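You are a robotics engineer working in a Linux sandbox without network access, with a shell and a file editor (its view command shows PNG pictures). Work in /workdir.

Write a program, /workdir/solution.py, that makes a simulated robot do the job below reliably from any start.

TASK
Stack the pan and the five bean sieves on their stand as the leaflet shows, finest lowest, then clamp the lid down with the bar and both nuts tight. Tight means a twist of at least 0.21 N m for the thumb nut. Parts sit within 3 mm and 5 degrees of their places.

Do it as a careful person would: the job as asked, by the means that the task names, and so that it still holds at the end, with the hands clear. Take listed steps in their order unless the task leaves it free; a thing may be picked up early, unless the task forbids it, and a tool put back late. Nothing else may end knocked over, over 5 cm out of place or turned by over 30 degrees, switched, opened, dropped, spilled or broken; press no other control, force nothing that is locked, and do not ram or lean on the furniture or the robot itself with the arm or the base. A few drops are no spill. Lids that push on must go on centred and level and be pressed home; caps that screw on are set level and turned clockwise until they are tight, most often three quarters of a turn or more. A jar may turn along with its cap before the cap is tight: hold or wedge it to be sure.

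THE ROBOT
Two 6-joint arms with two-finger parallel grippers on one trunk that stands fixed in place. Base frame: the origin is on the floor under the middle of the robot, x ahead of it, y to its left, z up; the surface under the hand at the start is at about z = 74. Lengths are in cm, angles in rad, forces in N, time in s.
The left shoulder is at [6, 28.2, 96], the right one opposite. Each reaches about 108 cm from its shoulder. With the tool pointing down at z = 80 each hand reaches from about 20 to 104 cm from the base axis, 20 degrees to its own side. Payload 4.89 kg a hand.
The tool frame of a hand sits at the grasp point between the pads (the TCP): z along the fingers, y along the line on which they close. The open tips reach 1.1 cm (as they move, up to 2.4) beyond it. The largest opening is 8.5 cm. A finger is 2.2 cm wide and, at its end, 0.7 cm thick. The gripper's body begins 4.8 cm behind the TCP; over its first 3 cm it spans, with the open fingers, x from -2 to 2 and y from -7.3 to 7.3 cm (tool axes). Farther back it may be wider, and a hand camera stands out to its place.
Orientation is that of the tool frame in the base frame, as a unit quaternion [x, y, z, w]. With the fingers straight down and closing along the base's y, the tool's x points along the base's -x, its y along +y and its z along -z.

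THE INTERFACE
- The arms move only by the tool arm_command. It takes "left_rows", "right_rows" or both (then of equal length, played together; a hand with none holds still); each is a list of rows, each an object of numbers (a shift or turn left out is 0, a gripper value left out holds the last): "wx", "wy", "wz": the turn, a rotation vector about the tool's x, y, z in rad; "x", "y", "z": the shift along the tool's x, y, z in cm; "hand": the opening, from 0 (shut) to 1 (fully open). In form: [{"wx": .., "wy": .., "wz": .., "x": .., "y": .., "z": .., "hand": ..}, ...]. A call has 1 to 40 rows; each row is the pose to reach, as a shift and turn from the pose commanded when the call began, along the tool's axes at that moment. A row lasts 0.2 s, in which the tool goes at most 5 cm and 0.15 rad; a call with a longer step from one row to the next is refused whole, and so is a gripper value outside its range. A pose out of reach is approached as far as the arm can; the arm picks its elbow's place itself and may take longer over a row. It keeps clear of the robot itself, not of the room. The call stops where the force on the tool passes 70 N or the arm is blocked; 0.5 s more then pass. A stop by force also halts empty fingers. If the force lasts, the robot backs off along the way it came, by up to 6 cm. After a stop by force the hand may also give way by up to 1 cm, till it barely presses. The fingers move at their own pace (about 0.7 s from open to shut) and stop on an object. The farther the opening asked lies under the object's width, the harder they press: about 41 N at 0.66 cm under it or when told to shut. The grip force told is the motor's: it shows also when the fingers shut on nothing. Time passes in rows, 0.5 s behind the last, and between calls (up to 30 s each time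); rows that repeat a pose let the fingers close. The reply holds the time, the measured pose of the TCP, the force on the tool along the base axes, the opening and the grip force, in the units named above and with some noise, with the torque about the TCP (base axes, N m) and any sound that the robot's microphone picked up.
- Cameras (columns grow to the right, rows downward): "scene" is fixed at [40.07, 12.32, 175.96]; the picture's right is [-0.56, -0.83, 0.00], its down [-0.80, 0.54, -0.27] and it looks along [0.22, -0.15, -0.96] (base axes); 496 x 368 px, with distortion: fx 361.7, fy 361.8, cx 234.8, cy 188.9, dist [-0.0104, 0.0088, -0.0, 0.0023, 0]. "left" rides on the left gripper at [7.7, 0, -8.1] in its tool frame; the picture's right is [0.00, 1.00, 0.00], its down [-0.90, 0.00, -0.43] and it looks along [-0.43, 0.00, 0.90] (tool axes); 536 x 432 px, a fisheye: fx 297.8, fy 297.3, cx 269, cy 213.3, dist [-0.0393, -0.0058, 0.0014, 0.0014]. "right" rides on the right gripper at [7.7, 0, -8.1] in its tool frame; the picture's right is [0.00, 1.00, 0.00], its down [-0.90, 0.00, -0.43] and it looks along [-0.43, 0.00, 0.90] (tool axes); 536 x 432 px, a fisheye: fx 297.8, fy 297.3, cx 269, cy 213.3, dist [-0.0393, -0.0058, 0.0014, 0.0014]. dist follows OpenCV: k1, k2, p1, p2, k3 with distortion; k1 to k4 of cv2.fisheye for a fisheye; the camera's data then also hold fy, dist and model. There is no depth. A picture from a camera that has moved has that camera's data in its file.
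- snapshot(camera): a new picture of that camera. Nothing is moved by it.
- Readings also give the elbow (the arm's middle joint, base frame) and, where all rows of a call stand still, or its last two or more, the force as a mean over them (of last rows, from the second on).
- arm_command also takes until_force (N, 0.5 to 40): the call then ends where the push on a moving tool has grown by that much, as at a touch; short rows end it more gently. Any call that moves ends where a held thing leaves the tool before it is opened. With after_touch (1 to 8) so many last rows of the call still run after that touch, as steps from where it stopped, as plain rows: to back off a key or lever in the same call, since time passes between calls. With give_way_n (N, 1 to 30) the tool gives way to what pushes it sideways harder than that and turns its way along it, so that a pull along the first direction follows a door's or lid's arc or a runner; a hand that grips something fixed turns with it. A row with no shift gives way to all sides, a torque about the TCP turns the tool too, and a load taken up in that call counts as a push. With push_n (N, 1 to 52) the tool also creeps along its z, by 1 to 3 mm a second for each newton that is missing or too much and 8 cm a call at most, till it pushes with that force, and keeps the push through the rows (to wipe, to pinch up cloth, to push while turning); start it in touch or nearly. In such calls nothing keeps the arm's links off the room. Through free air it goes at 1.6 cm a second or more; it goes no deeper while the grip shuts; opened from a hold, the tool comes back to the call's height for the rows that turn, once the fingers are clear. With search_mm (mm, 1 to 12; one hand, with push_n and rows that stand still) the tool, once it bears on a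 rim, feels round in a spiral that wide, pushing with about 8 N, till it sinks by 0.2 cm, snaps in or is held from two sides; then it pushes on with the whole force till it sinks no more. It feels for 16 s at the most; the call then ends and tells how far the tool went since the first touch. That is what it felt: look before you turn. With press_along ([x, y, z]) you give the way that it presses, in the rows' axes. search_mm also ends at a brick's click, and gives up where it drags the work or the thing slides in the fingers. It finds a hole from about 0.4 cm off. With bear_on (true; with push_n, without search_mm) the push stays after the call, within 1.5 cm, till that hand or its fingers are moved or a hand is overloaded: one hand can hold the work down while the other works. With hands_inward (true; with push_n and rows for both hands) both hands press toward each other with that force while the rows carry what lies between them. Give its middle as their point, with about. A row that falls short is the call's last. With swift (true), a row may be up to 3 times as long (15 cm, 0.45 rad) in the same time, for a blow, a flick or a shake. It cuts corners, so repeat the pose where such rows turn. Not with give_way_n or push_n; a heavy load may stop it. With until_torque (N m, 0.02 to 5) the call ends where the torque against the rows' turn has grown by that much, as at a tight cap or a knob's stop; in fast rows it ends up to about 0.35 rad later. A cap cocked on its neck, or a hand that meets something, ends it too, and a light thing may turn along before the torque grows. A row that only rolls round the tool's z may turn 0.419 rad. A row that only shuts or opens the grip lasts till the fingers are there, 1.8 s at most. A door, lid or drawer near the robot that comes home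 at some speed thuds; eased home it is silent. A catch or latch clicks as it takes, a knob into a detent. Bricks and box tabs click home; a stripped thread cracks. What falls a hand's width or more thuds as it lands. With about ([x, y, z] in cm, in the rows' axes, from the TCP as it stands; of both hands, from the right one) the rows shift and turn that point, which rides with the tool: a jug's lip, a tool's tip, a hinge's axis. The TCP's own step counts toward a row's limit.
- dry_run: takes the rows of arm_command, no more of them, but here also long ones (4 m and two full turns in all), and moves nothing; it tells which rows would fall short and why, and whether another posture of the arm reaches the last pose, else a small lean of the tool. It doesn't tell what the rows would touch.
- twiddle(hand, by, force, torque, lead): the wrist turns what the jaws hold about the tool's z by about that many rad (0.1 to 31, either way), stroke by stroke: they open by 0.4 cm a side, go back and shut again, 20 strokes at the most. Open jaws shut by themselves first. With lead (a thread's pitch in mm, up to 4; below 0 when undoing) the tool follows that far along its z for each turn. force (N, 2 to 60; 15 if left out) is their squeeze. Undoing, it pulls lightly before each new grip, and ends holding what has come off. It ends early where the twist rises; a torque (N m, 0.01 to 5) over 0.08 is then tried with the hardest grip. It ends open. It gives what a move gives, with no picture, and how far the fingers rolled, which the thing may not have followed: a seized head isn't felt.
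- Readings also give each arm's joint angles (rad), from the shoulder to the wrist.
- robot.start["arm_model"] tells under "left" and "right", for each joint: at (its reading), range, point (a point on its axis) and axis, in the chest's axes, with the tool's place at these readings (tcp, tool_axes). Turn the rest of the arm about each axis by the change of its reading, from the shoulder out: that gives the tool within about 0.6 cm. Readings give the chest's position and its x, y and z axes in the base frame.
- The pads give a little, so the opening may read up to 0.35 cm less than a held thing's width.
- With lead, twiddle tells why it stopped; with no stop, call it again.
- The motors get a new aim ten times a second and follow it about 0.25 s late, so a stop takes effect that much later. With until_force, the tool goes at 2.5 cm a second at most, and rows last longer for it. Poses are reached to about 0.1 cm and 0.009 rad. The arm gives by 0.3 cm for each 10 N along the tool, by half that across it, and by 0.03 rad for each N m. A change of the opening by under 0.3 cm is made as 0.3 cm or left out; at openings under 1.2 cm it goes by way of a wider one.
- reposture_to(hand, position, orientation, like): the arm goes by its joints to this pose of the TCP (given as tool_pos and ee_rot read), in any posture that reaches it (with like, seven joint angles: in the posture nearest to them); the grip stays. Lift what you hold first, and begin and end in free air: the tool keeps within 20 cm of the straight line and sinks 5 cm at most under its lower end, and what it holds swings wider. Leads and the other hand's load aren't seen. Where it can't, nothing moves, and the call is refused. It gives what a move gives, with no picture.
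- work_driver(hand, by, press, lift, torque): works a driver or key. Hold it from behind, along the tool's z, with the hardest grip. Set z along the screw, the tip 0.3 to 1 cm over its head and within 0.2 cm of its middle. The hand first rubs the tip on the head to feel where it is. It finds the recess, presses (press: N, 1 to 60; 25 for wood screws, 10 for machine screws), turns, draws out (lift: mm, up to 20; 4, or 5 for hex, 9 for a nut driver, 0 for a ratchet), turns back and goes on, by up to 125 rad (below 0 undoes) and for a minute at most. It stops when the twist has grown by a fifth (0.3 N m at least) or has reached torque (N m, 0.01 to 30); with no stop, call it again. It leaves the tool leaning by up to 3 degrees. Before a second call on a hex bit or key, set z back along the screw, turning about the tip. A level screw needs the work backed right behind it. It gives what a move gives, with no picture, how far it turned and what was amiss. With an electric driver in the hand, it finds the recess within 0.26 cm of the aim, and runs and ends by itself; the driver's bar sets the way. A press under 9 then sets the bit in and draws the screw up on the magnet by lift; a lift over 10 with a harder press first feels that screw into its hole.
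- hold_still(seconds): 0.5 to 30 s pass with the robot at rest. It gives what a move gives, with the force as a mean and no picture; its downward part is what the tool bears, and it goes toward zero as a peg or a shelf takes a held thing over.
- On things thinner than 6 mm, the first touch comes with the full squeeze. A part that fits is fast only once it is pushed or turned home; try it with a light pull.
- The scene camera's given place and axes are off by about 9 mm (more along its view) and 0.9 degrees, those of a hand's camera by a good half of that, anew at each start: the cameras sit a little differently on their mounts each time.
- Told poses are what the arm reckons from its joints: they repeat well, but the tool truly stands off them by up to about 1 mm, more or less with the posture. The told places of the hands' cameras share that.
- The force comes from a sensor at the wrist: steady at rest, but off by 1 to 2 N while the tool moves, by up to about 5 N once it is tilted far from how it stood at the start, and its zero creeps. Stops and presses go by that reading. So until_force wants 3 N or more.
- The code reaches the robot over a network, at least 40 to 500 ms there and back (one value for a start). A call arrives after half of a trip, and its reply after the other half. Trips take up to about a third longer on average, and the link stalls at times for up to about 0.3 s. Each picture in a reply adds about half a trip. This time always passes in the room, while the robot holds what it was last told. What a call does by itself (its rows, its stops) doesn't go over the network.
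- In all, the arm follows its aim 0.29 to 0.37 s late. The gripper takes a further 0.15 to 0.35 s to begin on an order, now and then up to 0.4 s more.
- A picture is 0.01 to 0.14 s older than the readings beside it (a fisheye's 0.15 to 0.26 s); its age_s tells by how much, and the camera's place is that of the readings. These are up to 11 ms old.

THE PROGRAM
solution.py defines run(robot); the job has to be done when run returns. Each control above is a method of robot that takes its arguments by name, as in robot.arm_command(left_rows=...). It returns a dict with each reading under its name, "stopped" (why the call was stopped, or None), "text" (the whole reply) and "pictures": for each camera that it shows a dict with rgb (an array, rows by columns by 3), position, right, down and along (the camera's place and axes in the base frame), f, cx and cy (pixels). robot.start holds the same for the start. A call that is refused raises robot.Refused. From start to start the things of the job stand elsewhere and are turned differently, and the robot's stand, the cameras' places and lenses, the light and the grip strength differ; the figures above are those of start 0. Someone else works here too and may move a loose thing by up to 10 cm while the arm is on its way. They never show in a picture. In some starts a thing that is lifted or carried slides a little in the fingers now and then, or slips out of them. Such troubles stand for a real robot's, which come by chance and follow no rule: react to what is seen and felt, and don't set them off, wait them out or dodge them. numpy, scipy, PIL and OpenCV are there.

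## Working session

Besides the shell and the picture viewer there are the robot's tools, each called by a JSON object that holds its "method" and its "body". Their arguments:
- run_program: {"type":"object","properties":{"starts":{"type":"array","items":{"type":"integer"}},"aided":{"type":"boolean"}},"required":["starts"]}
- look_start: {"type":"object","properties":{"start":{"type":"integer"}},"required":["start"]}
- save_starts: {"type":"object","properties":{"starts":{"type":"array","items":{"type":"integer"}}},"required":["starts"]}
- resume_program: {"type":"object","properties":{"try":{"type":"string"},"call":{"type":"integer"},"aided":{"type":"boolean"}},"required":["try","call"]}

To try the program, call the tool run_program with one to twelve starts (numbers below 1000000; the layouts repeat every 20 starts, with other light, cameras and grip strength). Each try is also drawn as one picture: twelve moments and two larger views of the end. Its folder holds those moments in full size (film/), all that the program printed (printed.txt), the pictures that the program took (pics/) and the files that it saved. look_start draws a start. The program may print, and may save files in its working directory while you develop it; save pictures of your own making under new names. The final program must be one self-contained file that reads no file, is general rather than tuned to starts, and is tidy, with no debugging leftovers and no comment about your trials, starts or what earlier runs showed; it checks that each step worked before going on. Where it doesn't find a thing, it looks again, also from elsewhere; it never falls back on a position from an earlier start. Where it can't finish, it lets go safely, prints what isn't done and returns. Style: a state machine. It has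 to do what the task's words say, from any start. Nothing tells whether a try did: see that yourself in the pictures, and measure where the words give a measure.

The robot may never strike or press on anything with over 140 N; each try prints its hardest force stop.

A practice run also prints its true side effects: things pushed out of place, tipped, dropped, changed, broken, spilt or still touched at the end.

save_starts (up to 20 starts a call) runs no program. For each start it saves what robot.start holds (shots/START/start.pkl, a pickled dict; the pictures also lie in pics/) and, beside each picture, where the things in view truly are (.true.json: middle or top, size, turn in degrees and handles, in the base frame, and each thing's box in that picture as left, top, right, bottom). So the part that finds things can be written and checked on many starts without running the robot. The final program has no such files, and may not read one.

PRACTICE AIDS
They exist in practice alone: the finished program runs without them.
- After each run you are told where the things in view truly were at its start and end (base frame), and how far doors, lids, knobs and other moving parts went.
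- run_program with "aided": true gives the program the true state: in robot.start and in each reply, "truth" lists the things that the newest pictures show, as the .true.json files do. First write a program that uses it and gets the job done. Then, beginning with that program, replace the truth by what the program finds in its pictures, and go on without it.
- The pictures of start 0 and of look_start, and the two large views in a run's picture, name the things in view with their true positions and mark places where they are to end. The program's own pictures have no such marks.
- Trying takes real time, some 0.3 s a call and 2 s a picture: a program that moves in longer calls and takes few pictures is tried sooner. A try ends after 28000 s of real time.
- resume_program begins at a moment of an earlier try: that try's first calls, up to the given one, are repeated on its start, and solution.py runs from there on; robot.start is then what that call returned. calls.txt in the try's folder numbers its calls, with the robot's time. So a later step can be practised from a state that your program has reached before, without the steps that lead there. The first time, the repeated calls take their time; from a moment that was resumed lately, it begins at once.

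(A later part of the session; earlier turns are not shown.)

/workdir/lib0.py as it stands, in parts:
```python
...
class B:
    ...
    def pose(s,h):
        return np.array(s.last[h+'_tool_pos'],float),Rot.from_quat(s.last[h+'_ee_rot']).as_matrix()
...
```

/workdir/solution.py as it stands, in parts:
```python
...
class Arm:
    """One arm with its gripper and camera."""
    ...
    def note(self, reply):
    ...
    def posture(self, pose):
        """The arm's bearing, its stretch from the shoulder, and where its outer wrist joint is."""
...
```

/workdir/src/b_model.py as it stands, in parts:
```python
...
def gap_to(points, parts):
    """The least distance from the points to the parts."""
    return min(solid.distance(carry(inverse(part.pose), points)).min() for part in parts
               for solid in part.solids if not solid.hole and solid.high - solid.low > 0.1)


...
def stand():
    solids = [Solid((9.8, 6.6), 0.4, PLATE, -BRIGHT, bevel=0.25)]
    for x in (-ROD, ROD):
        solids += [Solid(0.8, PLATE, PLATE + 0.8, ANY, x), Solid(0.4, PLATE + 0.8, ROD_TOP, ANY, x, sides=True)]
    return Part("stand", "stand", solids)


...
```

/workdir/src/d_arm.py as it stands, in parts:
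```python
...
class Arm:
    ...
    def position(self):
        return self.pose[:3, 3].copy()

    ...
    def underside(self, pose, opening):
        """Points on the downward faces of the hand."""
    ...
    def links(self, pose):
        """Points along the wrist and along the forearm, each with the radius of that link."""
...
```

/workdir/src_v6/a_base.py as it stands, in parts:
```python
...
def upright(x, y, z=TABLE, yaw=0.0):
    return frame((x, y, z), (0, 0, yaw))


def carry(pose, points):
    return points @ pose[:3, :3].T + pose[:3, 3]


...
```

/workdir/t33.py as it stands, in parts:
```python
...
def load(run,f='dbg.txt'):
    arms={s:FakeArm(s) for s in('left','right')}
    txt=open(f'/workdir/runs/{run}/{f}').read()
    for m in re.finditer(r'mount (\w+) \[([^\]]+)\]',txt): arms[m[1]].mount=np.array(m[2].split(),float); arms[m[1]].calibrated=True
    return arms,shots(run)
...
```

```bash
cd /workdir; cp -r src src_v7; cat t39.py; tail -n +1 runs/034_start1116/dbg.txt | grep -n -B14 -A14 "row 1" | cut -c1-220; python3 - <<'E'
import pickle
import numpy as np
f=open('/workdir/runs/034_start1116/log.pkl','rb')
L=[]
while True:
    try: L.append(pickle.load(f))
    except EOFError: break
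print(len(L))
for i in range(125,137):
    n,k,r=L[i]
    rows=k.get('right_rows')
    print(i,n,{a:b for a,b in k.items() if 'rows' not in a}, rows and len(rows), r.get('right_tool_pos'), r.get('right_ee_rot'), r.get('right_joint angles'), r.get('stopped'))
E
```

```text
from t6 import *
L=read('033_start1104'); J=Job(Rb(L[0][2])); a=J.arms[1]
print(L[0][2]['arm_model']['right']['range'])
for i in (45,46,47,48,49,50,51,52,53,92,93,94,95,379,380):
    n,k,r=L[i]
    if 'right_tool_pos' not in r: continue
    a.note(r); b,st,kn=a.posture(a.pose)
    print(i,n,len(k.get('right_rows',[])),fmt(a.pose),np.round(r['right_joint angles'],2),'elbow',r['right_elbow'],'F',r['right_wrist_force'],'knuckle',kn.round(1),'roll %.2f'%a.roll_at(a.pose),(r['stopped'] or '')[28:90])
24-      find pan 0.44 (77.50 -39.71 74.00 t 0.0 0.0 y 0.0)
25-== approach pan right t 65.7 call 36
26-SKIP pan
27-      find pan 0.76 (77.39 -39.82 74.00 t 0.0 0.0 y 0.0)
28-      grasp right (73.73 -36.16 77.80 t 0.0 0.0 y -135.0) cost 6.3 moved 0.15 gap 6.10 lift False
29-== take pan right t 82.8 call 39
30-      grip 0.44 [-0.17  0.13  0.17] (73.74 -36.16 77.84 t -0.2 -0.3 y -135.0)
31-== lift pan right t 89.6 call 42
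32-      in hand pan (0.03 -5.17 3.84 t 0.4 -0.1 y -135.0) 0.77 | loose (0.05 -5.14 3.79 t 0.2 -0.4 y -135.0) 0.75 
33-== sight pan right t 93.6 call 45
34-      in hand pan (-0.02 -5.12 3.84 t 0.3 -0.1 y -135.0) 0.87 | loose (0.02 -5.11 3.83 t -0.0 -0.1 y -135.0) 0.87 
35-      stand (67.14 -16.66 74.00 t 0.0 0.0 y 91.3) 0.8936170212765957
36-== lower pan right t 99.3 call 48
37-      in hand pan (0.05 -5.11 3.84 t 0.3 -0.1 y -135.0) 0.77 | loose (0.09 -5.08 3.85 t -0.1 -0.5 y -135.0) 0.77 
38:   [53 t=109.4 stopped in row 10 (right hand): the force on the tool changed by as much as was asked; the]
39-      touched True short 0.03 [ 0.03 -0.  ] [0.2 0.2 0.3]
40-== inspect pan right t 109.4 call 53
41-      stand (67.14 -16.70 74.00 t 0.0 0.0 y 91.2) 0.833810888252149
42-      seated pan (0.04 -0.00 0.14 t -1.3 0.8 y 0.0) 0.7275541795665634
43-== _accept2 pan right t 114.9 call 57
44-== approach pan right t 114.9 call 57
45-      find blue 0.86 (73.94 11.50 74.00 t 0.0 0.0 y 0.0)
46-      grasp left (69.46 8.91 77.80 t 0.0 0.0 y 120.0) cost 7.0 moved 0.22 gap 4.27 lift False
47-== take blue left t 125.5 call 61
48-      grip 0.39 [-0.1   0.24  0.22] (69.43 8.87 77.81 t 0.2 -0.3 y 120.4)
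49-== lift blue left t 132.6 call 64
50-      in hand blue (0.04 5.29 3.81 t -0.4 0.1 y 120.4) 0.96 | loose (0.04 5.27 3.77 t -0.3 -0.1 y 120.4) 0.96 
51-== sight blue left t 136.2 call 67
52-      in hand blue (0.09 5.25 3.81 t -0.4 0.0 y 120.4) 0.98 | loose (0.06 5.25 3.77 t 0.0 -0.1 y 120.4) 0.99 
53-      stand (67.37 -16.55 74.00 t 0.0 0.0 y 91.3) 0.8739495798319328
54-      mark pan (67.35 -16.54 76.00 t 0.0 0.0 y 91.3) 0.9120879120879121 off [-0.02  0.01  0.  ]
55-== lower blue left t 142.1 call 70
56-      in hand blue (0.05 5.27 3.81 t -0.4 0.0 y 120.4) 0.93 | loose (0.04 5.25 3.74 t -0.0 -0.3 y 120.4) 0.98 
57:   [75 t=151.8 stopped in row 10 (left hand): the force on the tool changed by as much as was asked; the ]
58-      touched True short -0.00 [ 0.05 -0.06] [0.2 0.1 0.2]
59-== inspect blue left t 151.8 call 75
60-      stand (67.36 -16.53 74.00 t 0.0 0.0 y 91.0) 0.930379746835443
61-      seated blue (-0.10 -0.01 0.00 t 0.9 0.6 y -0.0) 0.7142857142857143
62-== _accept2 blue left t 157.1 call 79
63-== approach blue left t 157.1 call 79
64-      find green 0.88 (56.59 -41.78 74.00 t 0.0 0.0 y 0.0)
65-      grasp right (53.62 -46.04 78.13 t 24.8 -14.3 y 150.0) cost 11.3 moved 0.12 gap 6.57 _turn2 (52.33 -38.38 79.80 t 43.0 24.8 y 30.0)
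66-== take green right t 167.3 call 83
67-      grip 0.53 [-0.83  0.24 -0.7 ] (53.69 -46.03 78.15 t 24.9 -14.2 y 150.0)
68-== _turn2 green right t 174.0 call 86
69:   [90 t=188.1 stopped in row 12 (right hand): the force on the tool changed by as much as was asked; the]
70-      laid (52.37 -38.42 79.91 t 43.2 24.5 y 30.4) (52.33 -38.38 79.80 t 43.0 24.8 y 30.0) 0.53 [-0.6  0.3 -0.4]
71-TRUTH green [([56.3, -41.5, 79.4], 90)] [ 56.9 -41.7  79.4] 90
72-== approach green right t 194.2 call 94
73-        propped 0.66 (56.81 -40.56 76.81 t -23.6 -22.8 y -5.8) 0.81 0.24
74-        propped 0.21 (57.96 -47.83 78.75 t -23.2 -22.6 y -5.6) 0.92 0.05
75-        propped 0.66 (54.83 -41.28 76.92 t 22.9 23.4 y -5.5) 0.66 0.20
76-        propped 0.21 (58.78 -48.33 78.92 t -23.1 -23.1 y -5.6) 0.88 0.06
77-        rolled (55.91 -41.71 74.00 t 0.0 0.0 y -154.6) (56.59 -41.90 74.00 t 0.0 -0.0 y -150.0) 0.87 0.61
78-      find green 0.64 (57.89 -40.77 79.35 t -51.7 -24.6 y -154.6)
79-      grasp right (61.70 -44.28 79.80 t -44.8 -21.3 y -154.6) cost 7.5 moved 0.92 gap 5.84 _turn2 (53.80 -45.83 79.53 t 24.8 -14.3 y 150.0)
80-== take green right t 205.6 call 98
81-      grip 0.32 [1.01 0.68 2.49] (61.76 -44.17 79.85 t -45.1 -21.0 y -154.2)
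82-== _turn2 green right t 215.1 call 101
83:   [105 t=228.3 stopped in row 12 (right hand): the force on the tool changed by as much as was asked; the]
84-      laid (53.83 -45.82 79.61 t 25.1 -14.2 y 150.1) (53.80 -45.83 79.53 t 24.8 -14.3 y 150.0) 0.32 [-0.6  0.4 -1.1]
85-TRUTH green [] [ 56.6 -41.9  75.8] 180
86-== locate green right t 234.4 call 109
87-        propped 0.40 (56.84 -42.19 77.61 t 1.8 -0.4 y -60.0) 1.00 0.85
88-        propped 0.46 (56.85 -42.20 75.94 t 0.3 -0.3 y -0.0) 1.00 0.49
89-        propped 0.46 (56.94 -42.22 74.03 t -1.7 0.4 y 0.0) 1.00 0.86
90-      find green 0.64 (56.86 -42.19 77.60 t 0.0 0.0 y 180.0)
91-== approach green right t 238.7 call 112
92-INVERTED green
93-        propped 0.40 (56.91 -42.12 77.63 t 0.3 -0.1 y -180.0) 1.00 0.51
94-        propped 0.63 (56.48 -42.33 73.93 t -0.1 0.2 y 0.0) 1.00 0.23
95-        propped 0.36 (45.63 -38.71 76.94 t 0.2 11.2 y -0.0) 0.41 0.11
96-        propped 0.63 (56.93 -42.13 74.03 t -0.3 0.1 y 0.0) 1.00 0.51
97-        propped 0.36 (45.60 -38.13 76.28 t 15.8 -15.8 y 2.4) 0.33 0.09
98-      find green 0.55 (56.92 -42.12 77.60 t 0.0 0.0 y 180.0)
99-      grasp right (54.13 -46.06 79.53 t 24.8 -14.3 y 150.0) cost 11.5 moved 0.09 gap 6.54 _turn2 (62.83 -44.29 79.80 t -43.0 -24.8 y -150.0)
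100-== take green right t 246.0 call 115
101-      grip 0.28 [-0.58  0.51 -0.76] (54.16 -46.03 79.52 t 24.6 -14.6 y 150.2)
102-== _turn2 green right t 255.7 call 118
103:   [122 t=269.4 stopped in row 12 (right hand): the force on the tool changed by as much as was asked; the]
104-      laid (62.86 -44.38 79.72 t -43.1 -25.1 y -149.0) (62.83 -44.29 79.80 t -43.0 -24.8 y -150.0) 0.28 [0.9 1.1 2.4]
105-TRUTH green [([57.5, -42.5, 79.4], 90)] [ 57.2 -42.   79.3] 90
106-== approach green right t 275.6 call 126
107-        propped 0.79 (57.23 -43.56 76.72 t 23.4 25.9 y -6.0) 0.51 0.55
108-        propped 0.30 (56.34 -48.58 78.86 t 32.2 0.8 y 0.0) 0.33 0.27
109-        propped 0.79 (56.38 -42.99 76.71 t 32.1 0.7 y 0.0) 0.30 0.31
110-        propped 0.30 (57.06 -49.24 77.02 t 32.3 -0.0 y 0.0) 0.28 0.12
111-        rolled (56.98 -42.91 74.00 t 0.0 0.0 y -152.4) (56.86 -42.19 74.00 t 0.0 -0.0 y -150.0) 0.57 0.71
112-      find green 0.72 (58.93 -41.89 79.35 t -50.8 -26.6 y -152.4)
113-      grasp right (52.88 -39.22 79.80 t 44.0 23.0 y 27.6) cost 9.3 moved 0.61 gap 6.50 _turn2 (53.88 -46.45 78.13 t 24.8 -14.3 y 150.0)
114-== take green right t 286.7 call 130
115:green: row 1 steps farther than a row can; nothing moved
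116-== recover green right t 292.2 call 133
117-== locate green right t 297.0 call 136
118-        propped 0.24 (62.03 -40.65 78.19 t -22.3 0.0 y -0.0) 1.00 0.07
119-        propped 0.23 (55.23 -42.69 79.77 t -23.4 -23.0 y -5.8) 1.00 0.12
120-        propped 0.24 (60.01 -41.56 76.42 t 22.0 -0.5 y -0.0) 1.00 0.08
121-        propped 0.23 (55.34 -43.25 78.63 t -17.4 -17.1 y -2.9) 1.00 0.11
122-        rolled (57.00 -42.78 74.00 t 0.0 0.0 y -150.6) (56.98 -42.91 74.00 t 0.0 -0.0 y -152.4) 1.00 0.42
123-      find green 0.40 None
124-        propped 0.21 (58.92 -42.27 78.61 t 15.7 15.7 y -2.3) 1.00 0.12
125-        propped 0.21 (58.96 -42.44 78.67 t 15.4 15.4 y -2.2) 1.00 0.11
126-        rolled (57.08 -42.73 74.00 t 0.0 0.0 y -151.7) (56.98 -42.91 74.00 t 0.0 -0.0 y -152.4) 1.00 0.54
127-      find green 0.58 (59.01 -41.69 79.35 t -50.4 -27.2 y -151.7)
128-== approach green right t 311.9 call 142
129-        propped 1.05 (56.11 -43.85 78.72 t 23.3 22.4 y -5.7) 0.54 0.39
--
149-        propped 0.67 (62.26 -39.68 74.91 t -8.1 -8.8 y -0.6) 0.87 0.34
150-        propped 0.42 (68.01 -40.44 78.87 t 0.1 32.2 y -0.1) 0.47 0.09
151-      find green 0.71 (62.10 -39.88 74.00 t 0.0 0.0 y 0.0)
152-      grasp right (58.44 -36.22 77.80 t 0.0 0.0 y -135.0) cost 4.9 moved 0.04 gap 3.65 lift False
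153-== take green right t 357.4 call 159
154-      grip 0.44 [-0.27 -0.02  0.02] (58.48 -36.26 77.72 t -0.0 0.1 y -135.0)
155-== lift green right t 367.0 call 162
156-      in hand green (0.02 -5.17 3.71 t -0.0 0.1 y -135.0) 0.64 | loose (0.02 -5.17 3.71 t 0.1 0.1 y -135.0) 0.64 
157-== sight green right t 371.0 call 165
158-      in hand green (0.03 -5.11 3.71 t -0.0 0.1 y -135.0) 0.91 | loose (0.01 -5.15 3.77 t 0.0 0.3 y -135.0) 0.92 
159-      stand (67.16 -16.65 74.00 t 0.0 0.0 y 91.3) 0.8868778280542986
160-      mark blue (67.16 -16.70 78.80 t 0.0 0.0 y 91.3) 0.5648148148148148 off [-0.01 -0.05  0.  ]
161-== lower green right t 376.5 call 168
162-      in hand green (0.06 -5.09 3.71 t -0.0 0.1 y -135.0) 0.89 | loose (0.03 -5.09 3.69 t 0.5 -0.0 y -135.0) 0.90 
163:   [173 t=385.9 stopped in row 10 (right hand): the force on the tool changed by as much as was asked; the]
164-      touched True short 0.04 [0.02 0.03] [-0.7  0.1  0.5]
165-== inspect green right t 385.9 call 173
166-      stand (67.15 -16.67 74.00 t 0.0 0.0 y 91.2) 0.8637992831541219
167-      seated green (0.01 -0.02 -0.04 t -0.4 0.3 y 0.0) 0.9324324324324325
168-== _accept2 green right t 391.4 call 177
169-== approach green right t 391.4 call 177
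170-      find yellow 0.95 (92.77 16.20 74.00 t 0.0 0.0 y 0.0)
171-      grasp left (92.32 21.38 78.13 t 28.6 -0.0 y 180.0) cost 13.6 moved 0.32 gap 13.95 _turn2 (70.42 15.76 79.80 t -24.8 -43.0 y -120.0)
172-== take yellow left t 402.5 call 181
173-      grip 0.53 [-0.25 -0.03  1.71] (92.28 21.33 78.12 t 28.6 0.2 y -179.7)
174-== _turn2 yellow left t 409.2 call 184
175:   [188 t=422.7 stopped in row 11 (left hand): the force on the tool changed by as much as was asked; the ]
176-      laid (70.46 15.82 79.98 t -25.0 -43.0 y -120.9) (70.42 15.76 79.80 t -24.8 -43.0 y -120.0) 0.53 [ 1.   1.  -0.4]
177-TRUTH yellow [([73.3, 11.7, 79.4], 90)] [73.7 11.2 79.4] 90
178-== approach yellow left t 428.6 call 192
179-        propped 0.54 (72.08 10.65 76.60 t 1.2 31.9 y -0.7) 0.76 0.24
180-        propped 0.22 (67.84 17.69 77.12 t 23.3 23.7 y -5.7) 0.93 0.19
181-        propped 0.54 (71.61 9.69 78.84 t 1.6 33.3 y -0.9) 0.67 0.36
182-        propped 0.22 (68.98 16.79 77.40 t 1.6 32.9 y -0.9) 0.87 0.15
183-        rolled (73.70 12.16 74.00 t 0.0 0.0 y 61.4) (73.94 11.50 74.00 t 0.0 0.0 y 60.0) 0.88 0.77
184-      find yellow 0.76 (72.65 10.23 79.35 t 27.5 50.3 y 61.4)
185-      grasp left (67.51 10.84 79.80 t 23.8 43.5 y 61.4) cost 10.9 moved 0.55 gap 1.01 _turn2 (71.15 7.56 79.53 t 24.8 -14.3 y 150.0)
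186-== take yellow left t 440.1 call 196
187-      grip 0.39 [ 0.45 -0.96  1.16] (67.51 10.80 79.85 t 24.0 43.6 y 61.8)
188-== _turn2 yellow left t 449.5 call 199
189:   [203 t=463.1 stopped in row 12 (left hand): the force on the tool changed by as much as was asked; the ]
190-      laid (71.23 7.57 79.61 t 24.8 -14.2 y 150.0) (71.15 7.56 79.53 t 24.8 -14.3 y 150.0) 0.39 [0.3 0.2 2.3]
191-TRUTH yellow [([74.1, 11.5, 75.8], 180)] [73.9 11.5 75.8] 180
192-== locate yellow left t 469.2 call 207
193-        propped 0.40 (74.27 11.51 77.48 t 1.2 0.3 y -30.0) 1.00 1.00
194-        propped 0.83 (74.72 11.51 74.66 t -13.9 1.5 y -0.0) 1.00 0.59
195-        propped 0.35 (97.29 -31.23 75.73 t -16.0 -16.3 y -2.4) 0.57 0.18
196-        propped 0.83 (74.34 11.53 73.89 t -1.1 -0.2 y -0.0) 1.00 1.00
197-        propped 0.35 (98.10 -32.64 74.91 t 0.6 -10.9 y 0.1) 0.57 0.19
198-      find yellow 0.95 (74.27 11.52 77.60 t 0.0 0.0 y 180.0)
199-== approach yellow left t 473.5 call 210
200-INVERTED yellow
201-        propped 0.40 (74.32 11.56 77.62 t 0.1 -0.1 y -180.0) 1.00 0.95
202-        propped 0.70 (74.37 11.60 73.48 t -2.7 0.2 y -0.0) 1.00 0.44
203-        propped 0.41 (63.78 12.97 75.87 t -16.3 15.5 y 2.5) 0.46 0.12
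204-        propped 0.70 (74.32 11.55 74.02 t -0.1 0.2 y 0.0) 1.00 0.94
205-        propped 0.41 (62.39 13.06 77.26 t 32.5 -0.3 y 0.0) 0.44 0.16
206-      find yellow 0.91 (74.33 11.56 77.60 t 0.0 0.0 y 180.0)
207-      grasp left (71.54 7.62 79.53 t 24.8 -14.3 y 150.0) cost 13.2 moved 0.06 gap 4.02 _turn2 (67.72 10.32 79.80 t 24.8 43.0 y 60.0)
208-== take yellow left t 482.0 call 213
209-      grip 0.37 [-0.08 -0.16  2.46] (71.48 7.68 79.58 t 24.9 -14.2 y 150.2)
210-== _turn2 yellow left t 491.4 call 216
211:   [220 t=504.8 stopped in row 12 (left hand): the force on the tool changed by as much as was asked; the ]
212-      laid (67.69 10.32 80.03 t 25.0 43.0 y 60.6) (67.72 10.32 79.80 t 24.8 43.0 y 60.0) 0.37 [ 0.  -1.1  0.4]
213-TRUTH yellow [([74.1, 10.2, 79.3], 90)] [73.7 11.2 79.4] 90
214-== approach yellow left t 510.9 call 224
215-        propped 0.42 (75.37 12.92 79.74 t -33.9 0.3 y 0.0) 0.64 0.25
216-        propped 0.33 (79.13 10.89 77.13 t 6.5 -7.3 y 0.4) 0.44 0.21
217-        propped 0.42 (74.14 14.39 78.87 t -32.3 -0.1 y -0.0) 0.51 0.11
218-        propped 0.33 (79.84 11.09 76.84 t -8.7 -8.0 y -0.7) 0.37 0.29
219-        rolled (74.52 10.61 74.00 t 0.0 0.0 y 49.9) (73.94 11.50 74.00 t 0.0 0.0 y 60.0) 0.77 0.78
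220-      find yellow 0.78 (73.10 8.93 79.35 t 36.9 43.8 y 49.9)
221-      grasp left (71.80 15.42 79.80 t -31.9 -38.0 y -130.1) cost 7.8 moved 1.42 gap 9.98 _turn2 (73.49 16.67 78.13 t 28.6 -0.0 y 180.0)
222-        propped 0.70 (75.18 11.00 77.90 t -25.4 -2.9 y -0.1) 0.67 0.33
223-        propped 0.26 (80.92 12.46 79.21 t -23.1 -22.9 y -5.6) 0.18 0.26
224-        propped 0.70 (73.96 10.71 76.03 t 15.6 -16.3 y 2.3) 0.53 0.29
225-        propped 0.26 (79.92 11.48 78.20 t 1.4 -24.2 y 0.6) 0.31 0.39
226-        rolled (74.48 10.67 74.00 t 0.0 0.0 y 49.8) (74.52 10.61 74.00 t 0.0 0.0 y 49.9) 0.73 0.73
227-      find yellow 0.73 (73.06 8.99 79.35 t 37.0 43.8 y 49.8)
228-      grasp left (71.77 15.48 79.80 t -32.0 -37.9 y -130.2) cost 7.8 moved 0.07 gap 10.00 _turn2 (74.98 15.78 78.13 t 28.2 -5.0 y 169.9)
229-== take yellow left t 531.0 call 231
230-      grip 0.53 [1.84 0.53 0.62] (71.77 15.47 79.94 t -31.9 -38.0 y -131.2)
231-== _turn2 yellow left t 540.6 call 234
232:   [238 t=553.8 stopped in row 11 (left hand): the force on the tool changed by as much as was asked; the ]
233-      laid (74.99 15.83 78.55 t 28.1 -4.9 y 170.1) (74.98 15.78 78.13 t 28.2 -5.0 y 169.9) 0.53 [ 0.4 -0.4  2.2]
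234-TRUTH yellow [([74.8, 10.7, 75.8], 0)] [74.5 10.6 75.8] 0
235-== approach yellow left t 560.0 call 242
236-        propped 0.40 (74.95 10.72 73.98 t -0.3 0.3 y 139.9) 0.92 0.99
237-        propped 0.74 (74.94 10.72 73.98 t -0.3 0.2 y 0.0) 0.93 0.99
238-        propped 0.43 (84.36 7.05 73.99 t 0.7 -0.2 y 0.0) 0.59 0.12
239-        propped 0.74 (75.00 10.66 74.76 t -6.9 4.9 y 0.4) 0.89 0.45
240-        propped 0.43 (82.54 7.61 76.01 t -0.0 -0.5 y 0.0) 0.60 0.08
241-      find yellow 0.92 (74.93 10.73 74.00 t 0.0 0.0 y 0.0)
242-      grasp left (70.45 8.15 77.80 t 0.0 -0.0 y 120.0) cost 6.0 moved 0.43 gap 4.66 lift False
243-== take yellow left t 566.1 call 245
244-      grip 0.44 [0.33 0.21 0.36] (70.43 8.16 77.81 t -0.3 0.0 y 119.9)
245-== lift yellow left t 575.2 call 248
246-      in hand yellow (-0.00 5.33 3.79 t 0.1 -0.2 y -20.0) 1.00 | loose (-0.01 5.33 3.78 t 0.3 -0.3 y -20.0) 1.00 
247-== sight yellow left t 578.8 call 251
248-      in hand yellow (0.04 5.22 3.79 t 0.2 -0.2 y -20.0) 0.99 | loose (0.04 5.23 3.81 t 0.3 0.1 y -20.0) 0.99 
249-      stand (67.34 -16.54 74.00 t 0.0 0.0 y 91.2) 0.8818181818181818
250-      mark green (67.35 -16.58 81.60 t 0.0 0.0 y 91.2) 0.9895833333333334 off [ 0.01 -0.04  0.  ]
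251-== lower yellow left t 584.7 call 254
252-      in hand yellow (0.04 5.27 3.79 t 0.2 -0.2 y -20.0) 0.99 | loose (0.04 5.24 3.75 t 0.4 0.2 y -20.0) 0.99 
253:   [259 t=594.2 stopped in row 10 (left hand): the force on the tool changed by as much as was asked; the ]
254-      touched True short 0.01 [ 0.   -0.01] [-0.3  0.4  1.1]
255-== inspect yellow left t 594.2 call 259
256-      stand (67.35 -16.54 74.00 t 0.0 0.0 y 91.1) 0.8934426229508197
257-      seated yellow (0.00 0.05 0.02 t 0.3 0.1 y -0.0) 1.0
258-== _accept2 yellow left t 599.5 call 263
259-== finish yellow left t 599.5 call 263
260-Not done: the orange is not in place; the red is not in place; the lid is not in place; the bar is not in place; the first nut is not in place; the second nut is not in place.
264
125 arm_command {} 7 [65.1, -43.0, 103.58] [-0.228, 0.836, -0.131, -0.482] [-0.049, 0.841, 0.0, 0.738, 0.614, 2.066, -0.318] None
126 snapshot {'camera': 'scene'} None None None None None
127 arm_command {} 18 [57.09, -41.35, 103.52] [0.558, 0.829, 0.039, 0.022] [-0.283, -0.003, 0.0, 1.873, 1.934, 1.51, 0.904] None
128 arm_command {} 19 [50.28, -39.93, 91.62] [0.837, 0.224, 0.483, -0.127] [-0.819, 0.124, 0.0, 2.777, 3.276, 0.569, 2.005] None
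129 hold_still {'seconds': 0.5} None [50.3, -39.94, 91.61] [0.837, 0.224, 0.483, -0.128] [-0.819, 0.124, 0.0, 2.777, 3.276, 0.569, 2.005] None
130 snapshot {'camera': 'right'} None None None None None
131 arm_command {} 7 [50.3, -39.94, 91.61] [0.837, 0.224, 0.483, -0.128] [-0.819, 0.124, 0.0, 2.777, 3.276, 0.569, 2.005] None
132 arm_command {'until_force': 6.0} 14 [50.3, -39.94, 91.61] [0.837, 0.224, 0.483, -0.128] [-0.819, 0.124, 0.0, 2.777, 3.276, 0.569, 2.005] None
133 hold_still {'seconds': 0.5} None [50.3, -39.94, 91.61] [0.837, 0.224, 0.483, -0.128] [-0.819, 0.124, 0.0, 2.777, 3.276, 0.569, 2.005] None
134 arm_command {} 2 [50.3, -39.94, 91.61] [0.837, 0.224, 0.483, -0.128] [-0.819, 0.124, 0.0, 2.777, 3.276, 0.569, 2.005] None
135 arm_command {} 5 [50.28, -39.95, 103.55] [0.837, 0.224, 0.483, -0.128] [-0.82, -0.419, 0.0, 2.609, 2.564, 0.569, 2.004] None
136 arm_command {} 24 [55.9, -40.05, 107.96] [0.0, 1.0, 0.002, -0.001] [-0.234, -0.012, 0.0, 1.747, 1.731, 1.567, -0.234] None
```

```bash
cd /workdir; python3 - <<'E'
import pickle
import numpy as np
f=open('/workdir/runs/034_start1116/log.pkl','rb')
L=[]
while True:
    try: L.append(pickle.load(f))
    except EOFError: break
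print(L[0][2]['arm_model']['right']['range'])
for i in (128,131,132):
    n,k,r=L[i]
    print(i,r['text'][:900]); print({a:b for a,b in r.items() if a not in ('text','pictures','truth')}.keys())
    print(np.round([list(x.values()) for x in k['right_rows']],2)[-8:])
E
grep -l "fell short\|out of reach\|short of" runs/03*/calls.txt | head; head -5 runs/034_start1116/calls.txt
```

```text
[[-2.96706, 2.96706], [-1.65806, 1.95477], [0.0, 0.0], [0.03491, 2.86234], [-1.15192, 4.76475], [-2.96706, 2.96706], [-3.05433, 3.05433]]
128 clock: 285.4
left_tool_pos: [39.66, 45.87, 107.79]
left_ee_rot: [-0.004, 1.0, -0.002, 0.0]
left_wrist_force: [0.4, 0.1, 0.3]
left_torque: [0.0, 0.04, -0.02]
left_width: 2.07
left_gripper_force: 0.1
left_joint angles: [-0.524, -0.438, 0.0, 2.072, 1.634, 1.567, -0.517]
left_elbow: [-9.21, 32.4, 134.51]
right_tool_pos: [50.28, -39.93, 91.62]
right_ee_rot: [0.837, 0.224, 0.483, -0.127]
right_wrist_force: [-1.4, 0.0, -1.7]
right_torque: [0.17, -0.21, -0.1]
right_width: 2.07
right_gripper_force: 0.0
right_joint angles: [-0.819, 0.124, 0.0, 2.777, 3.276, 0.569, 2.005]
right_elbow: [10.1, -45.41, 138.2]
right hand out of reach, approached as far as the arm can: row 18 (row 18: the arm would meet the robot's body; short by 2.8 cm and 0.0 rad)
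right joints allow a turn about the tool's z of: [1.047, -5.061]
chest position: [-0.01, 0.01, 95.99]
chest axes: [[1.0, 0.0, 0.0001], [0.0, 1.0, 0.0], [-0.
dict_keys(['stopped', 'clock', 'left_tool_pos', 'left_ee_rot', 'left_wrist_force', 'left_torque', 'left_width', 'left_gripper_force', 'left_joint angles', 'left_elbow', 'right_tool_pos', 'right_ee_rot', 'right_wrist_force', 'right_torque', 'right_width', 'right_gripper_force', 'right_joint angles', 'right_elbow', 'right hand out of reach, approached as far as the arm can', "right joints allow a turn about the tool's z of", 'chest position', 'chest axes'])
[[ 3.14 -4.7  -0.39 -0.62  0.56  1.12  0.24]
 [ 3.42 -5.13 -0.42 -0.65  0.65  1.2   0.24]
 [ 3.64 -5.55  0.49 -0.67  0.73  1.27  0.24]
 [ 3.75 -5.96  2.9  -0.68  0.77  1.31  0.24]
 [ 3.76 -6.36  6.79 -0.68  0.79  1.32  0.24]
 [ 3.73 -6.76 11.23 -0.68  0.79  1.32  0.24]
 [ 3.71 -7.02 14.19 -0.68  0.79  1.32  0.24]
 [ 3.7  -7.15 15.67 -0.68  0.79  1.32  0.24]]
131 clock: 290.9
left_tool_pos: [39.66, 45.89, 107.78]
left_ee_rot: [-0.004, 1.0, -0.002, 0.0]
left_wrist_force: [0.0, 0.0, 0.0]
left_torque: [0.0, 0.01, -0.03]
left_width: 2.07
left_gripper_force: 0.1
left_joint angles: [-0.524, -0.438, 0.0, 2.072, 1.634, 1.567, -0.518]
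left_elbow: [-9.21, 32.4, 134.51]
right_tool_pos: [50.3, -39.94, 91.61]
right_ee_rot: [0.837, 0.224, 0.483, -0.128]
right_wrist_force: [-1.4, -0.2, -1.5]
right_torque: [0.18, -0.21, -0.08]
right_width: 2.07
right_gripper_force: 0.1
right_joint angles: [-0.819, 0.124, 0.0, 2.777, 3.276, 0.569, 2.005]
right_elbow: [10.1, -45.41, 138.2]
right hand out of reach, approached as far as the arm can: row 1 (row 1: the arm would meet the robot's body; short by 0.7 cm and 0.0 rad)
right joints allow a turn about the tool's z of: [1.047, -5.061]
chest position: [-0.01, 0.01, 95.99]
chest axes: [[1.0, 0.0, 0.0], [0.0, 1.0, 0.0], [0.0, 0.
dict_keys(['stopped', 'clock', 'left_tool_pos', 'left_ee_rot', 'left_wrist_force', 'left_torque', 'left_width', 'left_gripper_force', 'left_joint angles', 'left_elbow', 'right_tool_pos', 'right_ee_rot', 'right_wrist_force', 'right_torque', 'right_width', 'right_gripper_force', 'right_joint angles', 'right_elbow', 'right hand out of reach, approached as far as the arm can', "right joints allow a turn about the tool's z of", 'chest position', 'chest axes'])
[[-0.59  0.05  0.34 -0.    0.    0.  ]
 [-1.78  0.15  1.03 -0.01  0.    0.01]
 [-3.57  0.31  2.06 -0.02  0.    0.01]
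 [-5.36  0.44  3.09 -0.03  0.    0.02]
 [-7.14  0.51  4.13 -0.03  0.    0.02]
 [-8.33  0.54  4.82 -0.03  0.    0.02]
 [-8.93  0.54  5.16 -0.03  0.    0.02]]
132 clock: 292.2
left_tool_pos: [39.66, 45.89, 107.78]
left_ee_rot: [-0.004, 1.0, -0.002, 0.0]
left_wrist_force: [0.2, 0.2, -0.1]
left_torque: [-0.01, 0.03, -0.02]
left_width: 2.07
left_gripper_force: 0.0
left_joint angles: [-0.524, -0.438, 0.0, 2.072, 1.634, 1.567, -0.518]
left_elbow: [-9.21, 32.4, 134.51]
right_tool_pos: [50.3, -39.94, 91.61]
right_ee_rot: [0.837, 0.224, 0.483, -0.128]
right_wrist_force: [-1.3, 0.0, -1.5]
right_torque: [0.16, -0.19, -0.1]
right_width: 2.07
right_gripper_force: 0.0
right_joint angles: [-0.819, 0.124, 0.0, 2.777, 3.276, 0.569, 2.005]
right_elbow: [10.1, -45.41, 138.2]
right hand out of reach, approached as far as the arm can: row 2 (row 2: the arm would meet the robot's body; short by 0.5 cm and 0.0 rad)
right joints allow a turn about the tool's z of: [1.047, -5.061]
chest position: [-0.01, 0.01, 95.99]
chest axes: [[1.0, 0.0, 0.0], [0.0, 1.0, 0.0], [0.0, 0
dict_keys(['stopped', 'clock', 'left_tool_pos', 'left_ee_rot', 'left_wrist_force', 'left_torque', 'left_width', 'left_gripper_force', 'left_joint angles', 'left_elbow', 'right_tool_pos', 'right_ee_rot', 'right_wrist_force', 'right_torque', 'right_width', 'right_gripper_force', 'right_joint angles', 'right_elbow', 'right hand out of reach, approached as far as the arm can', "right joints allow a turn about the tool's z of", 'chest position', 'chest axes'])
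[[-2.14  0.15  1.96 -0.01  0.    0.01]
 [-2.5   0.18  2.28 -0.01  0.    0.01]
 [-2.86  0.2   2.61 -0.01  0.    0.01]
 [-3.21  0.23  2.94 -0.01  0.    0.01]
 [-3.57  0.25  3.26 -0.01  0.    0.01]
 [-3.93  0.28  3.59 -0.01  0.    0.01]
 [-4.17  0.3   3.81 -0.02  0.    0.01]
 [-4.29  0.31  3.92 -0.02  0.    0.01]]
1 2.2 s arm_command
2 3.5 s hold_still
3 3.8 s snapshot
4 5.3 s hold_still
5 5.6 s snapshot
```

```bash
cd /workdir; cat t6.py; cat t37.py; cat > t47.py <<'E'
import pickle, glob, sys, numpy as np
exec(open('solution.py').read().split('# ---- development logging')[0].split('# test only')[0])
from types import SimpleNamespace as NS
def read(name):
    f=open(name,'rb'); L=[]
    while True:
        try:
            n,k,r=pickle.load(f); r.pop('pictures',None); L.append((n,k,r))
        except EOFError: return L
for name in sorted(glob.glob('runs/03[234]_start*/log.pkl')):
    L=read(name); rb=NS(start=L[0][2]); arms=[Arm(rb,'left'),Arm(rb,'right')]
    mn=99; hits=[]
    for i,(n,k,r) in enumerate(L):
        if 'right_tool_pos' not in r: continue
        for a in arms:
            a.note(r); st=a.posture(a.pose)[1]; mn=min(mn,st)
            key=[x for x in r if 'out of reach' in x and x.startswith(a.side)]
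            if key: hits.append((i,a.side,round(st,1),a.posture(a.pose)[2].round(0),r[key[0]][:110]))
    print(name,round(mn,1),len(hits))
    for h in hits[:6]: print('    ',h)
E
python3 t47.py
```

```text
from dev import *
import sys,lay
from multiprocessing import Pool
class Rb:
    def __init__(s,st): s.start=st; s.clock=0; s.n=0
def setup(i):
    st=pickle.load(open(f'shots/{i}/start.pkl','rb')); J=Job(Rb(st)); P=mkparts(lay.layout(i)); nuts=[p for p in P if p.name=='nut']
    for p in [J.stand]+J.order:
        q=nuts.pop() if p.kind=='nut' else [q for q in P if q.name==p.name][0]; p.pose=q.pose
    J.wall=min(J.wall,*(p.pose[1,3]-20 for p in J.others())); J.back=max(p.pose[0,3] for p in J.others())+6.5; J.pair_nuts(); return J
def one(i):
    J=setup(i); s='%2d '%i; t=time.time()
    for p in J.order:
        c,a,g,rel,er=J.choose(p)
        if np.isinf(c): s+='%s NONE|'%p.name[:3]; J.placed.append(p); J.put_stand(J.stand.pose); continue
        if rel is not None:
            d=(rel-g)[:3,3]
            s+='DRAG %s(%s c%.0f g%.1f lean%.1f)'%(p.name[:3],d[:2].round(0),c,J.clearance(a,g,p,p.pose),np.pi-tilt_of(g)); p.pose=shifted(p.pose,d); c,a,g=J.plan(p,p.pose)
        J.arm=a; J.part=p; J.hold=inverse(g)@p.pose; J.goal=J.seat(p); a.roll=a.roll_at(g); gap=J.clearance(a,g,p,p.pose); d=J.delivery()
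        if p.kind in('bar','nut') or gap<1.5: s+='%s %s c%.0f g%.1f|'%(p.name[:3],a.side[0],c,min(gap,9))
        J.placed.append(p); J.put_stand(J.stand.pose)
    return s+' %.1fs'%(time.time()-t)
if __name__=='__main__':
    for s in Pool(4).map(one,range(20)): print(s)
from t6 import *
def one(i):
    J=setup(i); s='%2d'%i; t=time.time()
    for p in J.layers[:-1]:
        home=p.pose; J.vacated.append(home); J.part=p
        p.pose=home@p.over
        c,a,g,rel,er=J.choose(p)
        if np.isinf(c): s+=' | NONE'
        else:
            p.pose=rel@inverse(g)@p.pose; assert abs(p.pose[2,3]-79.35)<.01
            c2,a2,g2,rel2,er=J.choose(p)
            s+=' | %s%.0f %s%.0f'%(a.side[0],c,a2.side[0] if a2 else '-',c2)
            if a2: q=rel2@inverse(g2)@p.pose; assert abs(q[2,3]-74)<.01 and q[2,2]>.999
        J.placed.append(p); J.put_stand(J.stand.pose)
    return s+' %.1fs'%(time.time()-t)
if __name__=='__main__':
    for s in Pool(2).map(one,range(20)): print(s)
runs/032_start68/log.pkl 28.3 0
runs/032_start69/log.pkl 32.6 0
runs/032_start70/log.pkl 35.2 0
runs/032_start71/log.pkl 19.2 0
runs/032_start72/log.pkl 31.0 0
runs/032_start73/log.pkl 34.9 0
runs/032_start74/log.pkl 17.9 0
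runs/032_start75/log.pkl 41.8 0
runs/032_start76/log.pkl 35.5 0
runs/032_start77/log.pkl 32.7 0
runs/032_start78/log.pkl 18.9 0
runs/032_start79/log.pkl 28.8 0
runs/033_start1101/log.pkl 17.6 0
runs/033_start1104/log.pkl 17.5 0
runs/033_start1112/log.pkl 19.3 0
runs/034_start1102/log.pkl 35.4 0
runs/034_start1107/log.pkl 31.2 0
runs/034_start1113/log.pkl 39.5 0
runs/034_start1116/log.pkl 15.0 6
     (92, 'right', np.float64(16.4), array([ 16., -53.,  89.]), "row 5 (row 5: the arm would meet the robot's body; short by 0.7 cm and 0.0 rad)")
     (128, 'right', np.float64(15.0), array([ 16., -53., 100.]), "row 18 (row 18: the arm would meet the robot's body; short by 2.8 cm and 0.0 rad)")
     (131, 'right', np.float64(15.0), array([ 16., -53., 100.]), "row 1 (row 1: the arm would meet the robot's body; short by 0.7 cm and 0.0 rad)")
     (132, 'right', np.float64(15.0), array([ 16., -53., 100.]), "row 2 (row 2: the arm would meet the robot's body; short by 0.5 cm and 0.0 rad)")
     (143, 'right', np.float64(15.1), array([ 16., -53.,  99.]), "row 14 (row 14: the arm would meet the robot's body; short by 2.3 cm and 0.0 rad)")
     (146, 'right', np.float64(15.1), array([ 16., -53.,  99.]), "row 1 (row 1: the arm would meet the robot's body; short by 0.8 cm and 0.0 rad)")
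```

```bash
cd /workdir; grep -n "stopped:" -B8 -A3 runs/034_start1107/dbg.txt | cut -c1-200 | head -40; grep -n "stand (" runs/034_start1107/dbg.txt | head -3; cat > t48.py <<'E'
exec(open('t47.py').read().split('for name in sorted')[0])
for name in sorted(glob.glob('runs/03[234]_start*/log.pkl')):
    L=read(name); rb=NS(start=L[0][2]); arms=[Arm(rb,'left'),Arm(rb,'right')]
    errs=[]
    for i,(n,k,r) in enumerate(L):
        if 'right_tool_pos' not in r: continue
        for a in arms:
            before=a.pose; a.note(r); rows=k.get(a.side+'_rows')
            if rows and not r['stopped'] and 'push_n' not in k:
                t=carry(before,np.array([rows[-1][c] for c in 'xyz'])); errs.append((round(np.linalg.norm(t-a.position),2),i))
    print(name,sorted(errs)[-3:])
E
python3 t48.py | sed 's/np.float64//g'
```

```text
26-== approach pan right t 62.2 call 36
27-      find pan 0.63 (69.04 -46.22 74.00 t 0.0 0.0 y 0.0)
28-      grasp right (68.59 -41.05 78.13 t 28.6 -0.0 y 180.0) cost 16.7 moved 0.28 gap 5.81 _turn2 (68.38 -40.67 79.80 t -43.0 -24.8 y -150.0)
29-== take pan right t 79.5 call 39
30-      grip 0.52 [-2.15  1.11 -0.24] (68.61 -41.00 78.11 t 28.7 0.3 y -179.6)
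31-== _turn2 pan right t 86.2 call 42
32-      laid (68.50 -40.59 80.09 t -42.5 -24.8 y -150.1) (68.38 -40.67 79.80 t -43.0 -24.8 y -150.0) 0.52 [ 2.4 -2.9 -2.1]
33-   [48 t=103.8 stopped in row 6 (right hand): the arm was blocked (hand on something outside); the comman]
34:pan: the right arm stopped: stopped in row 6 (right hand): the arm was blocked (hand on something outside); the commanded pose is now the measured one
35-== recover pan right t 103.8 call 48
36-== locate pan right t 108.6 call 51
37-        propped 0.90 (65.85 -37.58 73.95 t -1.6 -0.5 y -0.0) 1.00 0.70
132:      stand (58.00 -21.43 74.00 t 0.0 0.0 y 91.6) 0.8940677966101694
138:      stand (57.98 -21.41 74.00 t 0.0 0.0 y 91.5) 0.8898809523809523
217:      stand (58.26 -21.40 74.00 t 0.0 0.0 y 91.8) 0.8846153846153846
runs/032_start68/log.pkl [((0.4), 280), ((0.55), 235), ((0.55), 279)]
runs/032_start69/log.pkl [((0.4), 307), ((0.55), 247), ((0.55), 306)]
runs/032_start70/log.pkl [((0.4), 267), ((0.55), 229), ((0.55), 266)]
runs/032_start71/log.pkl [((0.4), 286), ((0.55), 232), ((0.55), 285)]
runs/032_start72/log.pkl [((0.4), 345), ((0.54), 306), ((0.55), 344)]
runs/032_start73/log.pkl [((0.4), 301), ((0.54), 300), ((0.55), 263)]
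runs/032_start74/log.pkl [((0.4), 289), ((0.55), 250), ((0.55), 288)]
runs/032_start75/log.pkl [((0.4), 249), ((0.54), 293), ((0.55), 248)]
runs/032_start76/log.pkl [((0.31), 92), ((0.35), 80), ((0.36), 176)]
runs/032_start77/log.pkl [((0.4), 264), ((0.54), 263), ((0.55), 225)]
runs/032_start78/log.pkl [((0.4), 296), ((0.54), 244), ((0.54), 295)]
runs/032_start79/log.pkl [((0.4), 276), ((0.54), 238), ((0.55), 275)]
runs/033_start1101/log.pkl [((0.19), 12), ((0.19), 45), ((0.19), 128)]
runs/033_start1104/log.pkl [((0.48), 48), ((0.48), 106), ((0.51), 107)]
runs/033_start1112/log.pkl [((0.37), 293), ((0.38), 231), ((0.43), 121)]
runs/034_start1102/log.pkl [((0.18), 129), ((0.19), 157), ((0.27), 58)]
runs/034_start1107/log.pkl [((0.26), 131), ((0.33), 244), ((0.61), 46)]
runs/034_start1113/log.pkl [((0.28), 89), ((0.29), 85), ((0.35), 58)]
runs/034_start1116/log.pkl [((5.81), 132), ((9.74), 146), ((10.33), 131)]
```

```bash
cd /workdir; cat > t49.py <<'E'
exec(open('t47.py').read().split('for name in sorted')[0])
L=read('runs/034_start1107/log.pkl'); rb=NS(start=L[0][2]); a=Arm(rb,'right')
st=stand(); st.pose=upright(58.0,-21.43,74,np.radians(91.6))
for i in range(44,52):
    n,k,r=L[i]
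    if 'right_tool_pos' not in r: continue
    a.note(r); p=a.pose
    print(i,n,len(k.get('right_rows',[])),p[:3,3],p[:3,2].round(2),'wrist',(p[:3,3]-24.2*p[:3,2]).round(1),'gap hand %.1f'%gap_to(a.underside(p,2.05),[st]),[round(gap_to(x,[st])-rad,1) for x,rad in a.links(p)],r['right_wrist_force'],r['stopped'])
t=L[0][2]['truth']; t=t['things'] if isinstance(t,dict) else t
for x in t: print(x['name'],x.get('centre'),x.get('size'))
E
python3 t49.py | sed 's/np.float64//g'
```

```text
44 arm_command 16 [ 68.58 -40.76 107.53] [-0.14 -0.25 -0.96] wrist [ 71.9 -34.8 130.8] gap hand 16.0 [(30.1), (31.8)] [-0.4, -0.6, -1.7] None
45 arm_command 16 [ 68.42 -40.67  81.8 ] [-0.75 -0.43 -0.5 ] wrist [ 86.6 -30.3  93.9] gap hand 7.9 [(17.2), (11.0)] [2.7, -3.2, -2.3] None
46 arm_command 12 [ 68.5  -40.59  80.09] [-0.74 -0.43 -0.51] wrist [ 86.5 -30.1  92.5] gap hand 6.7 [(16.6), (10.3)] [2.4, -2.9, -2.1] None
47 arm_command 2 [ 68.58 -40.63  80.16] [-0.74 -0.43 -0.51] wrist [ 86.6 -30.1  92.4] gap hand 6.8 [(16.7), (10.2)] [2.6, -3.0, -0.8] None
48 arm_command 6 [ 69.34 -39.54  81.93] [-0.75 -0.43 -0.49] wrist [ 87.6 -29.   93.8] gap hand 8.2 [(18.2), (10.0)] [2.8, -2.9, -1.8] stopped in row 6 (right hand): the arm was blocked (hand on something outside); the commanded pose is now the measured one
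49 hold_still 0 [ 69.33 -39.56  81.95] [-0.75 -0.43 -0.49] wrist [ 87.6 -29.   93.9] gap hand 8.2 [(18.2), (10.0)] [2.8, -2.6, -1.7] None
50 arm_command 2 [ 69.32 -39.56  81.95] [-0.75 -0.43 -0.49] wrist [ 87.6 -29.   93.9] gap hand 8.2 [(18.2), (10.0)] [3.0, -2.7, -1.8] None
51 arm_command 7 [ 69.32 -39.53 103.47] [-0.73 -0.44 -0.53] wrist [ 87.  -29.  116.2] gap hand 13.6 [(28.7), (19.1)] [2.7, -3.1, -1.9] None
sieve stand [58.1, -21.4, 85.1] [19.6, 13.2, 22.3]
silver catch pan [69.2, -46.2, 75.8] [10.7, 10.7, 3.6]
blue sieve [58.8, 3.6, 75.8] [10.7, 10.7, 3.6]
green sieve [49.1, -56.5, 75.8] [10.7, 10.7, 3.6]
yellow sieve [73.8, 9.1, 75.8] [10.7, 10.7, 3.6]
orange sieve [72.3, -6.9, 75.8] [10.7, 10.7, 3.6]
red sieve [34.2, -4.6, 75.8] [10.7, 10.7, 3.6]
sieve lid [72.5, -22.4, 75.7] [10.7, 10.7, 3.5]
black clamp bar [48.0, -22.0, 74.6] [18.4, 3.4, 1.2]
thumb nut [47.6, -6.6, 74.8] [3.0, 3.0, 1.6]
thumb nut [45.5, -36.7, 74.8] [3.0, 3.0, 1.6]
cork stopper [55.5, 20.0, 75.1] [3.3, 3.3, 2.3]
cork stopper [62.3, 20.0, 75.1] [3.3, 3.3, 2.3]
cork stopper [69.1, 20.0, 75.1] [3.3, 3.3, 2.3]
cork stopper [55.5, 26.8, 75.1] [3.3, 3.3, 2.3]
cork stopper [62.3, 26.8, 75.1] [3.3, 3.3, 2.3]
```

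```bash
cd /workdir; cat > t50.py <<'E'
exec(open('t47.py').read().split('for name in sorted')[0])
for name in sorted(glob.glob('runs/03[234]_start*/log.pkl')+glob.glob('runs/021_start*/log.pkl')):
    L=read(name); rb=NS(start=L[0][2]); arms=[Arm(rb,'left'),Arm(rb,'right')]
    o=[]
    for i,(n,k,r) in enumerate(L):
        if 'right_tool_pos' not in r: continue
        for a in arms:
            a.note(r); b,st,kn=a.posture(a.pose)
            o.append((round(float(np.linalg.norm((kn-a.base)[:2])),1),round(float(st),1),i,a.side,a.position.round(0).tolist(),round(float(a.pose[2,2]),2),r[a.side+'_joint angles'][3],any('out of reach' in x for x in r)))
    if sorted(o)[0][0]<22: print(name,sorted(o)[0])
E
python3 t50.py; sed -n 1,60p src/c_vision.py | head -5; python3 t37.py
```

```text
runs/021_start60/log.pkl (21.0, 41.8, 117, 'right', [40.0, -46.0, 108.0], -1.0, 2.068, False)
runs/021_start61/log.pkl (21.1, 41.6, 24, 'left', [40.0, 46.0, 108.0], -1.0, 2.073, False)
runs/021_start62/log.pkl (21.2, 42.0, 11, 'right', [40.0, -46.0, 108.0], -1.0, 2.063, False)
runs/021_start63/log.pkl (21.0, 41.9, 58, 'right', [40.0, -46.0, 108.0], -1.0, 2.065, False)
runs/021_start64/log.pkl (21.0, 41.9, 102, 'right', [40.0, -46.0, 108.0], -1.0, 2.065, False)
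runs/021_start65/log.pkl (21.2, 41.8, 16, 'right', [40.0, -46.0, 108.0], -1.0, 2.066, False)
runs/021_start66/log.pkl (20.9, 41.9, 24, 'left', [40.0, 46.0, 108.0], -1.0, 2.065, False)
runs/021_start67/log.pkl (21.0, 41.8, 24, 'left', [40.0, 46.0, 108.0], -1.0, 2.068, False)
runs/032_start68/log.pkl (21.2, 41.9, 338, 'right', [40.0, -46.0, 108.0], -1.0, 2.065, False)
runs/032_start69/log.pkl (20.9, 41.9, 68, 'right', [40.0, -46.0, 108.0], -1.0, 2.065, False)
runs/032_start70/log.pkl (21.0, 41.8, 167, 'left', [40.0, 46.0, 108.0], -1.0, 2.07, False)
runs/032_start71/log.pkl (18.4, 23.1, 208, 'right', [37.0, -37.0, 86.0], -1.0, 2.571, False)
runs/032_start72/log.pkl (21.0, 42.1, 25, 'left', [40.0, 46.0, 108.0], -1.0, 2.059, False)
runs/032_start73/log.pkl (21.2, 41.8, 175, 'right', [40.0, -46.0, 108.0], -1.0, 2.066, False)
runs/032_start74/log.pkl (16.8, 17.9, 83, 'right', [35.0, -33.0, 78.0], -1.0, 2.704, False)
runs/032_start75/log.pkl (21.1, 41.9, 58, 'right', [40.0, -46.0, 108.0], -1.0, 2.065, False)
runs/032_start76/log.pkl (21.0, 41.8, 299, 'left', [40.0, 46.0, 108.0], -1.0, 2.068, False)
runs/032_start77/log.pkl (21.2, 41.9, 100, 'right', [40.0, -46.0, 108.0], -1.0, 2.065, False)
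runs/032_start78/log.pkl (17.8, 23.2, 82, 'right', [37.0, -37.0, 87.0], -1.0, 2.567, False)
runs/032_start79/log.pkl (21.1, 41.8, 219, 'left', [40.0, 46.0, 108.0], -1.0, 2.068, False)
runs/033_start1101/log.pkl (17.5, 17.6, 48, 'right', [46.0, -32.0, 82.0], -0.5, 2.712, False)
runs/033_start1104/log.pkl (17.5, 17.5, 339, 'left', [39.0, 17.0, 81.0], -0.86, 2.712, False)
runs/033_start1112/log.pkl (19.0, 19.5, 173, 'left', [49.0, 24.0, 81.0], -0.5, 2.66, False)
runs/034_start1102/log.pkl (21.2, 41.9, 223, 'left', [40.0, 46.0, 108.0], -1.0, 2.066, False)
runs/034_start1107/log.pkl (20.9, 41.7, 271, 'right', [40.0, -46.0, 108.0], -1.0, 2.07, False)
runs/034_start1113/log.pkl (21.1, 41.8, 24, 'left', [40.0, 46.0, 108.0], -1.0, 2.068, False)
runs/034_start1116/log.pkl (14.4, 15.0, 128, 'right', [50.0, -40.0, 92.0], -0.5, 2.777, True)
# ---------------------------------------------------------------- seeing

class View:
    """A picture from a hand's fisheye camera, with its colours taken relative to the table's."""
multiprocessing.pool.RemoteTraceback: 
"""
Traceback (most recent call last):
  File "/workdir/t37.py", line 10, in one
    p.pose=rel@inverse(g)@p.pose; assert abs(p.pose[2,3]-79.35)<.01
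           ~~~^~~~~~~~~~~
ValueError: matmul: Input operand 0 does not have enough dimensions (has 0, gufunc core with signature (n?,k),(k,m?)->(n?,m?) requires 1)
"""

The above exception was the direct cause of the following exception:

Traceback (most recent call last):
  File "/workdir/t37.py", line 17, in <module>
    for s in Pool(2).map(one,range(20)): print(s)
             ~~~~~~~~~~~^^^^^^^^^^^^^^^
ValueError: matmul: Input operand 0 does not have enough dimensions (has 0, gufunc core with signature (n?,k),(k,m?)->(n?,m?) requires 1)
```

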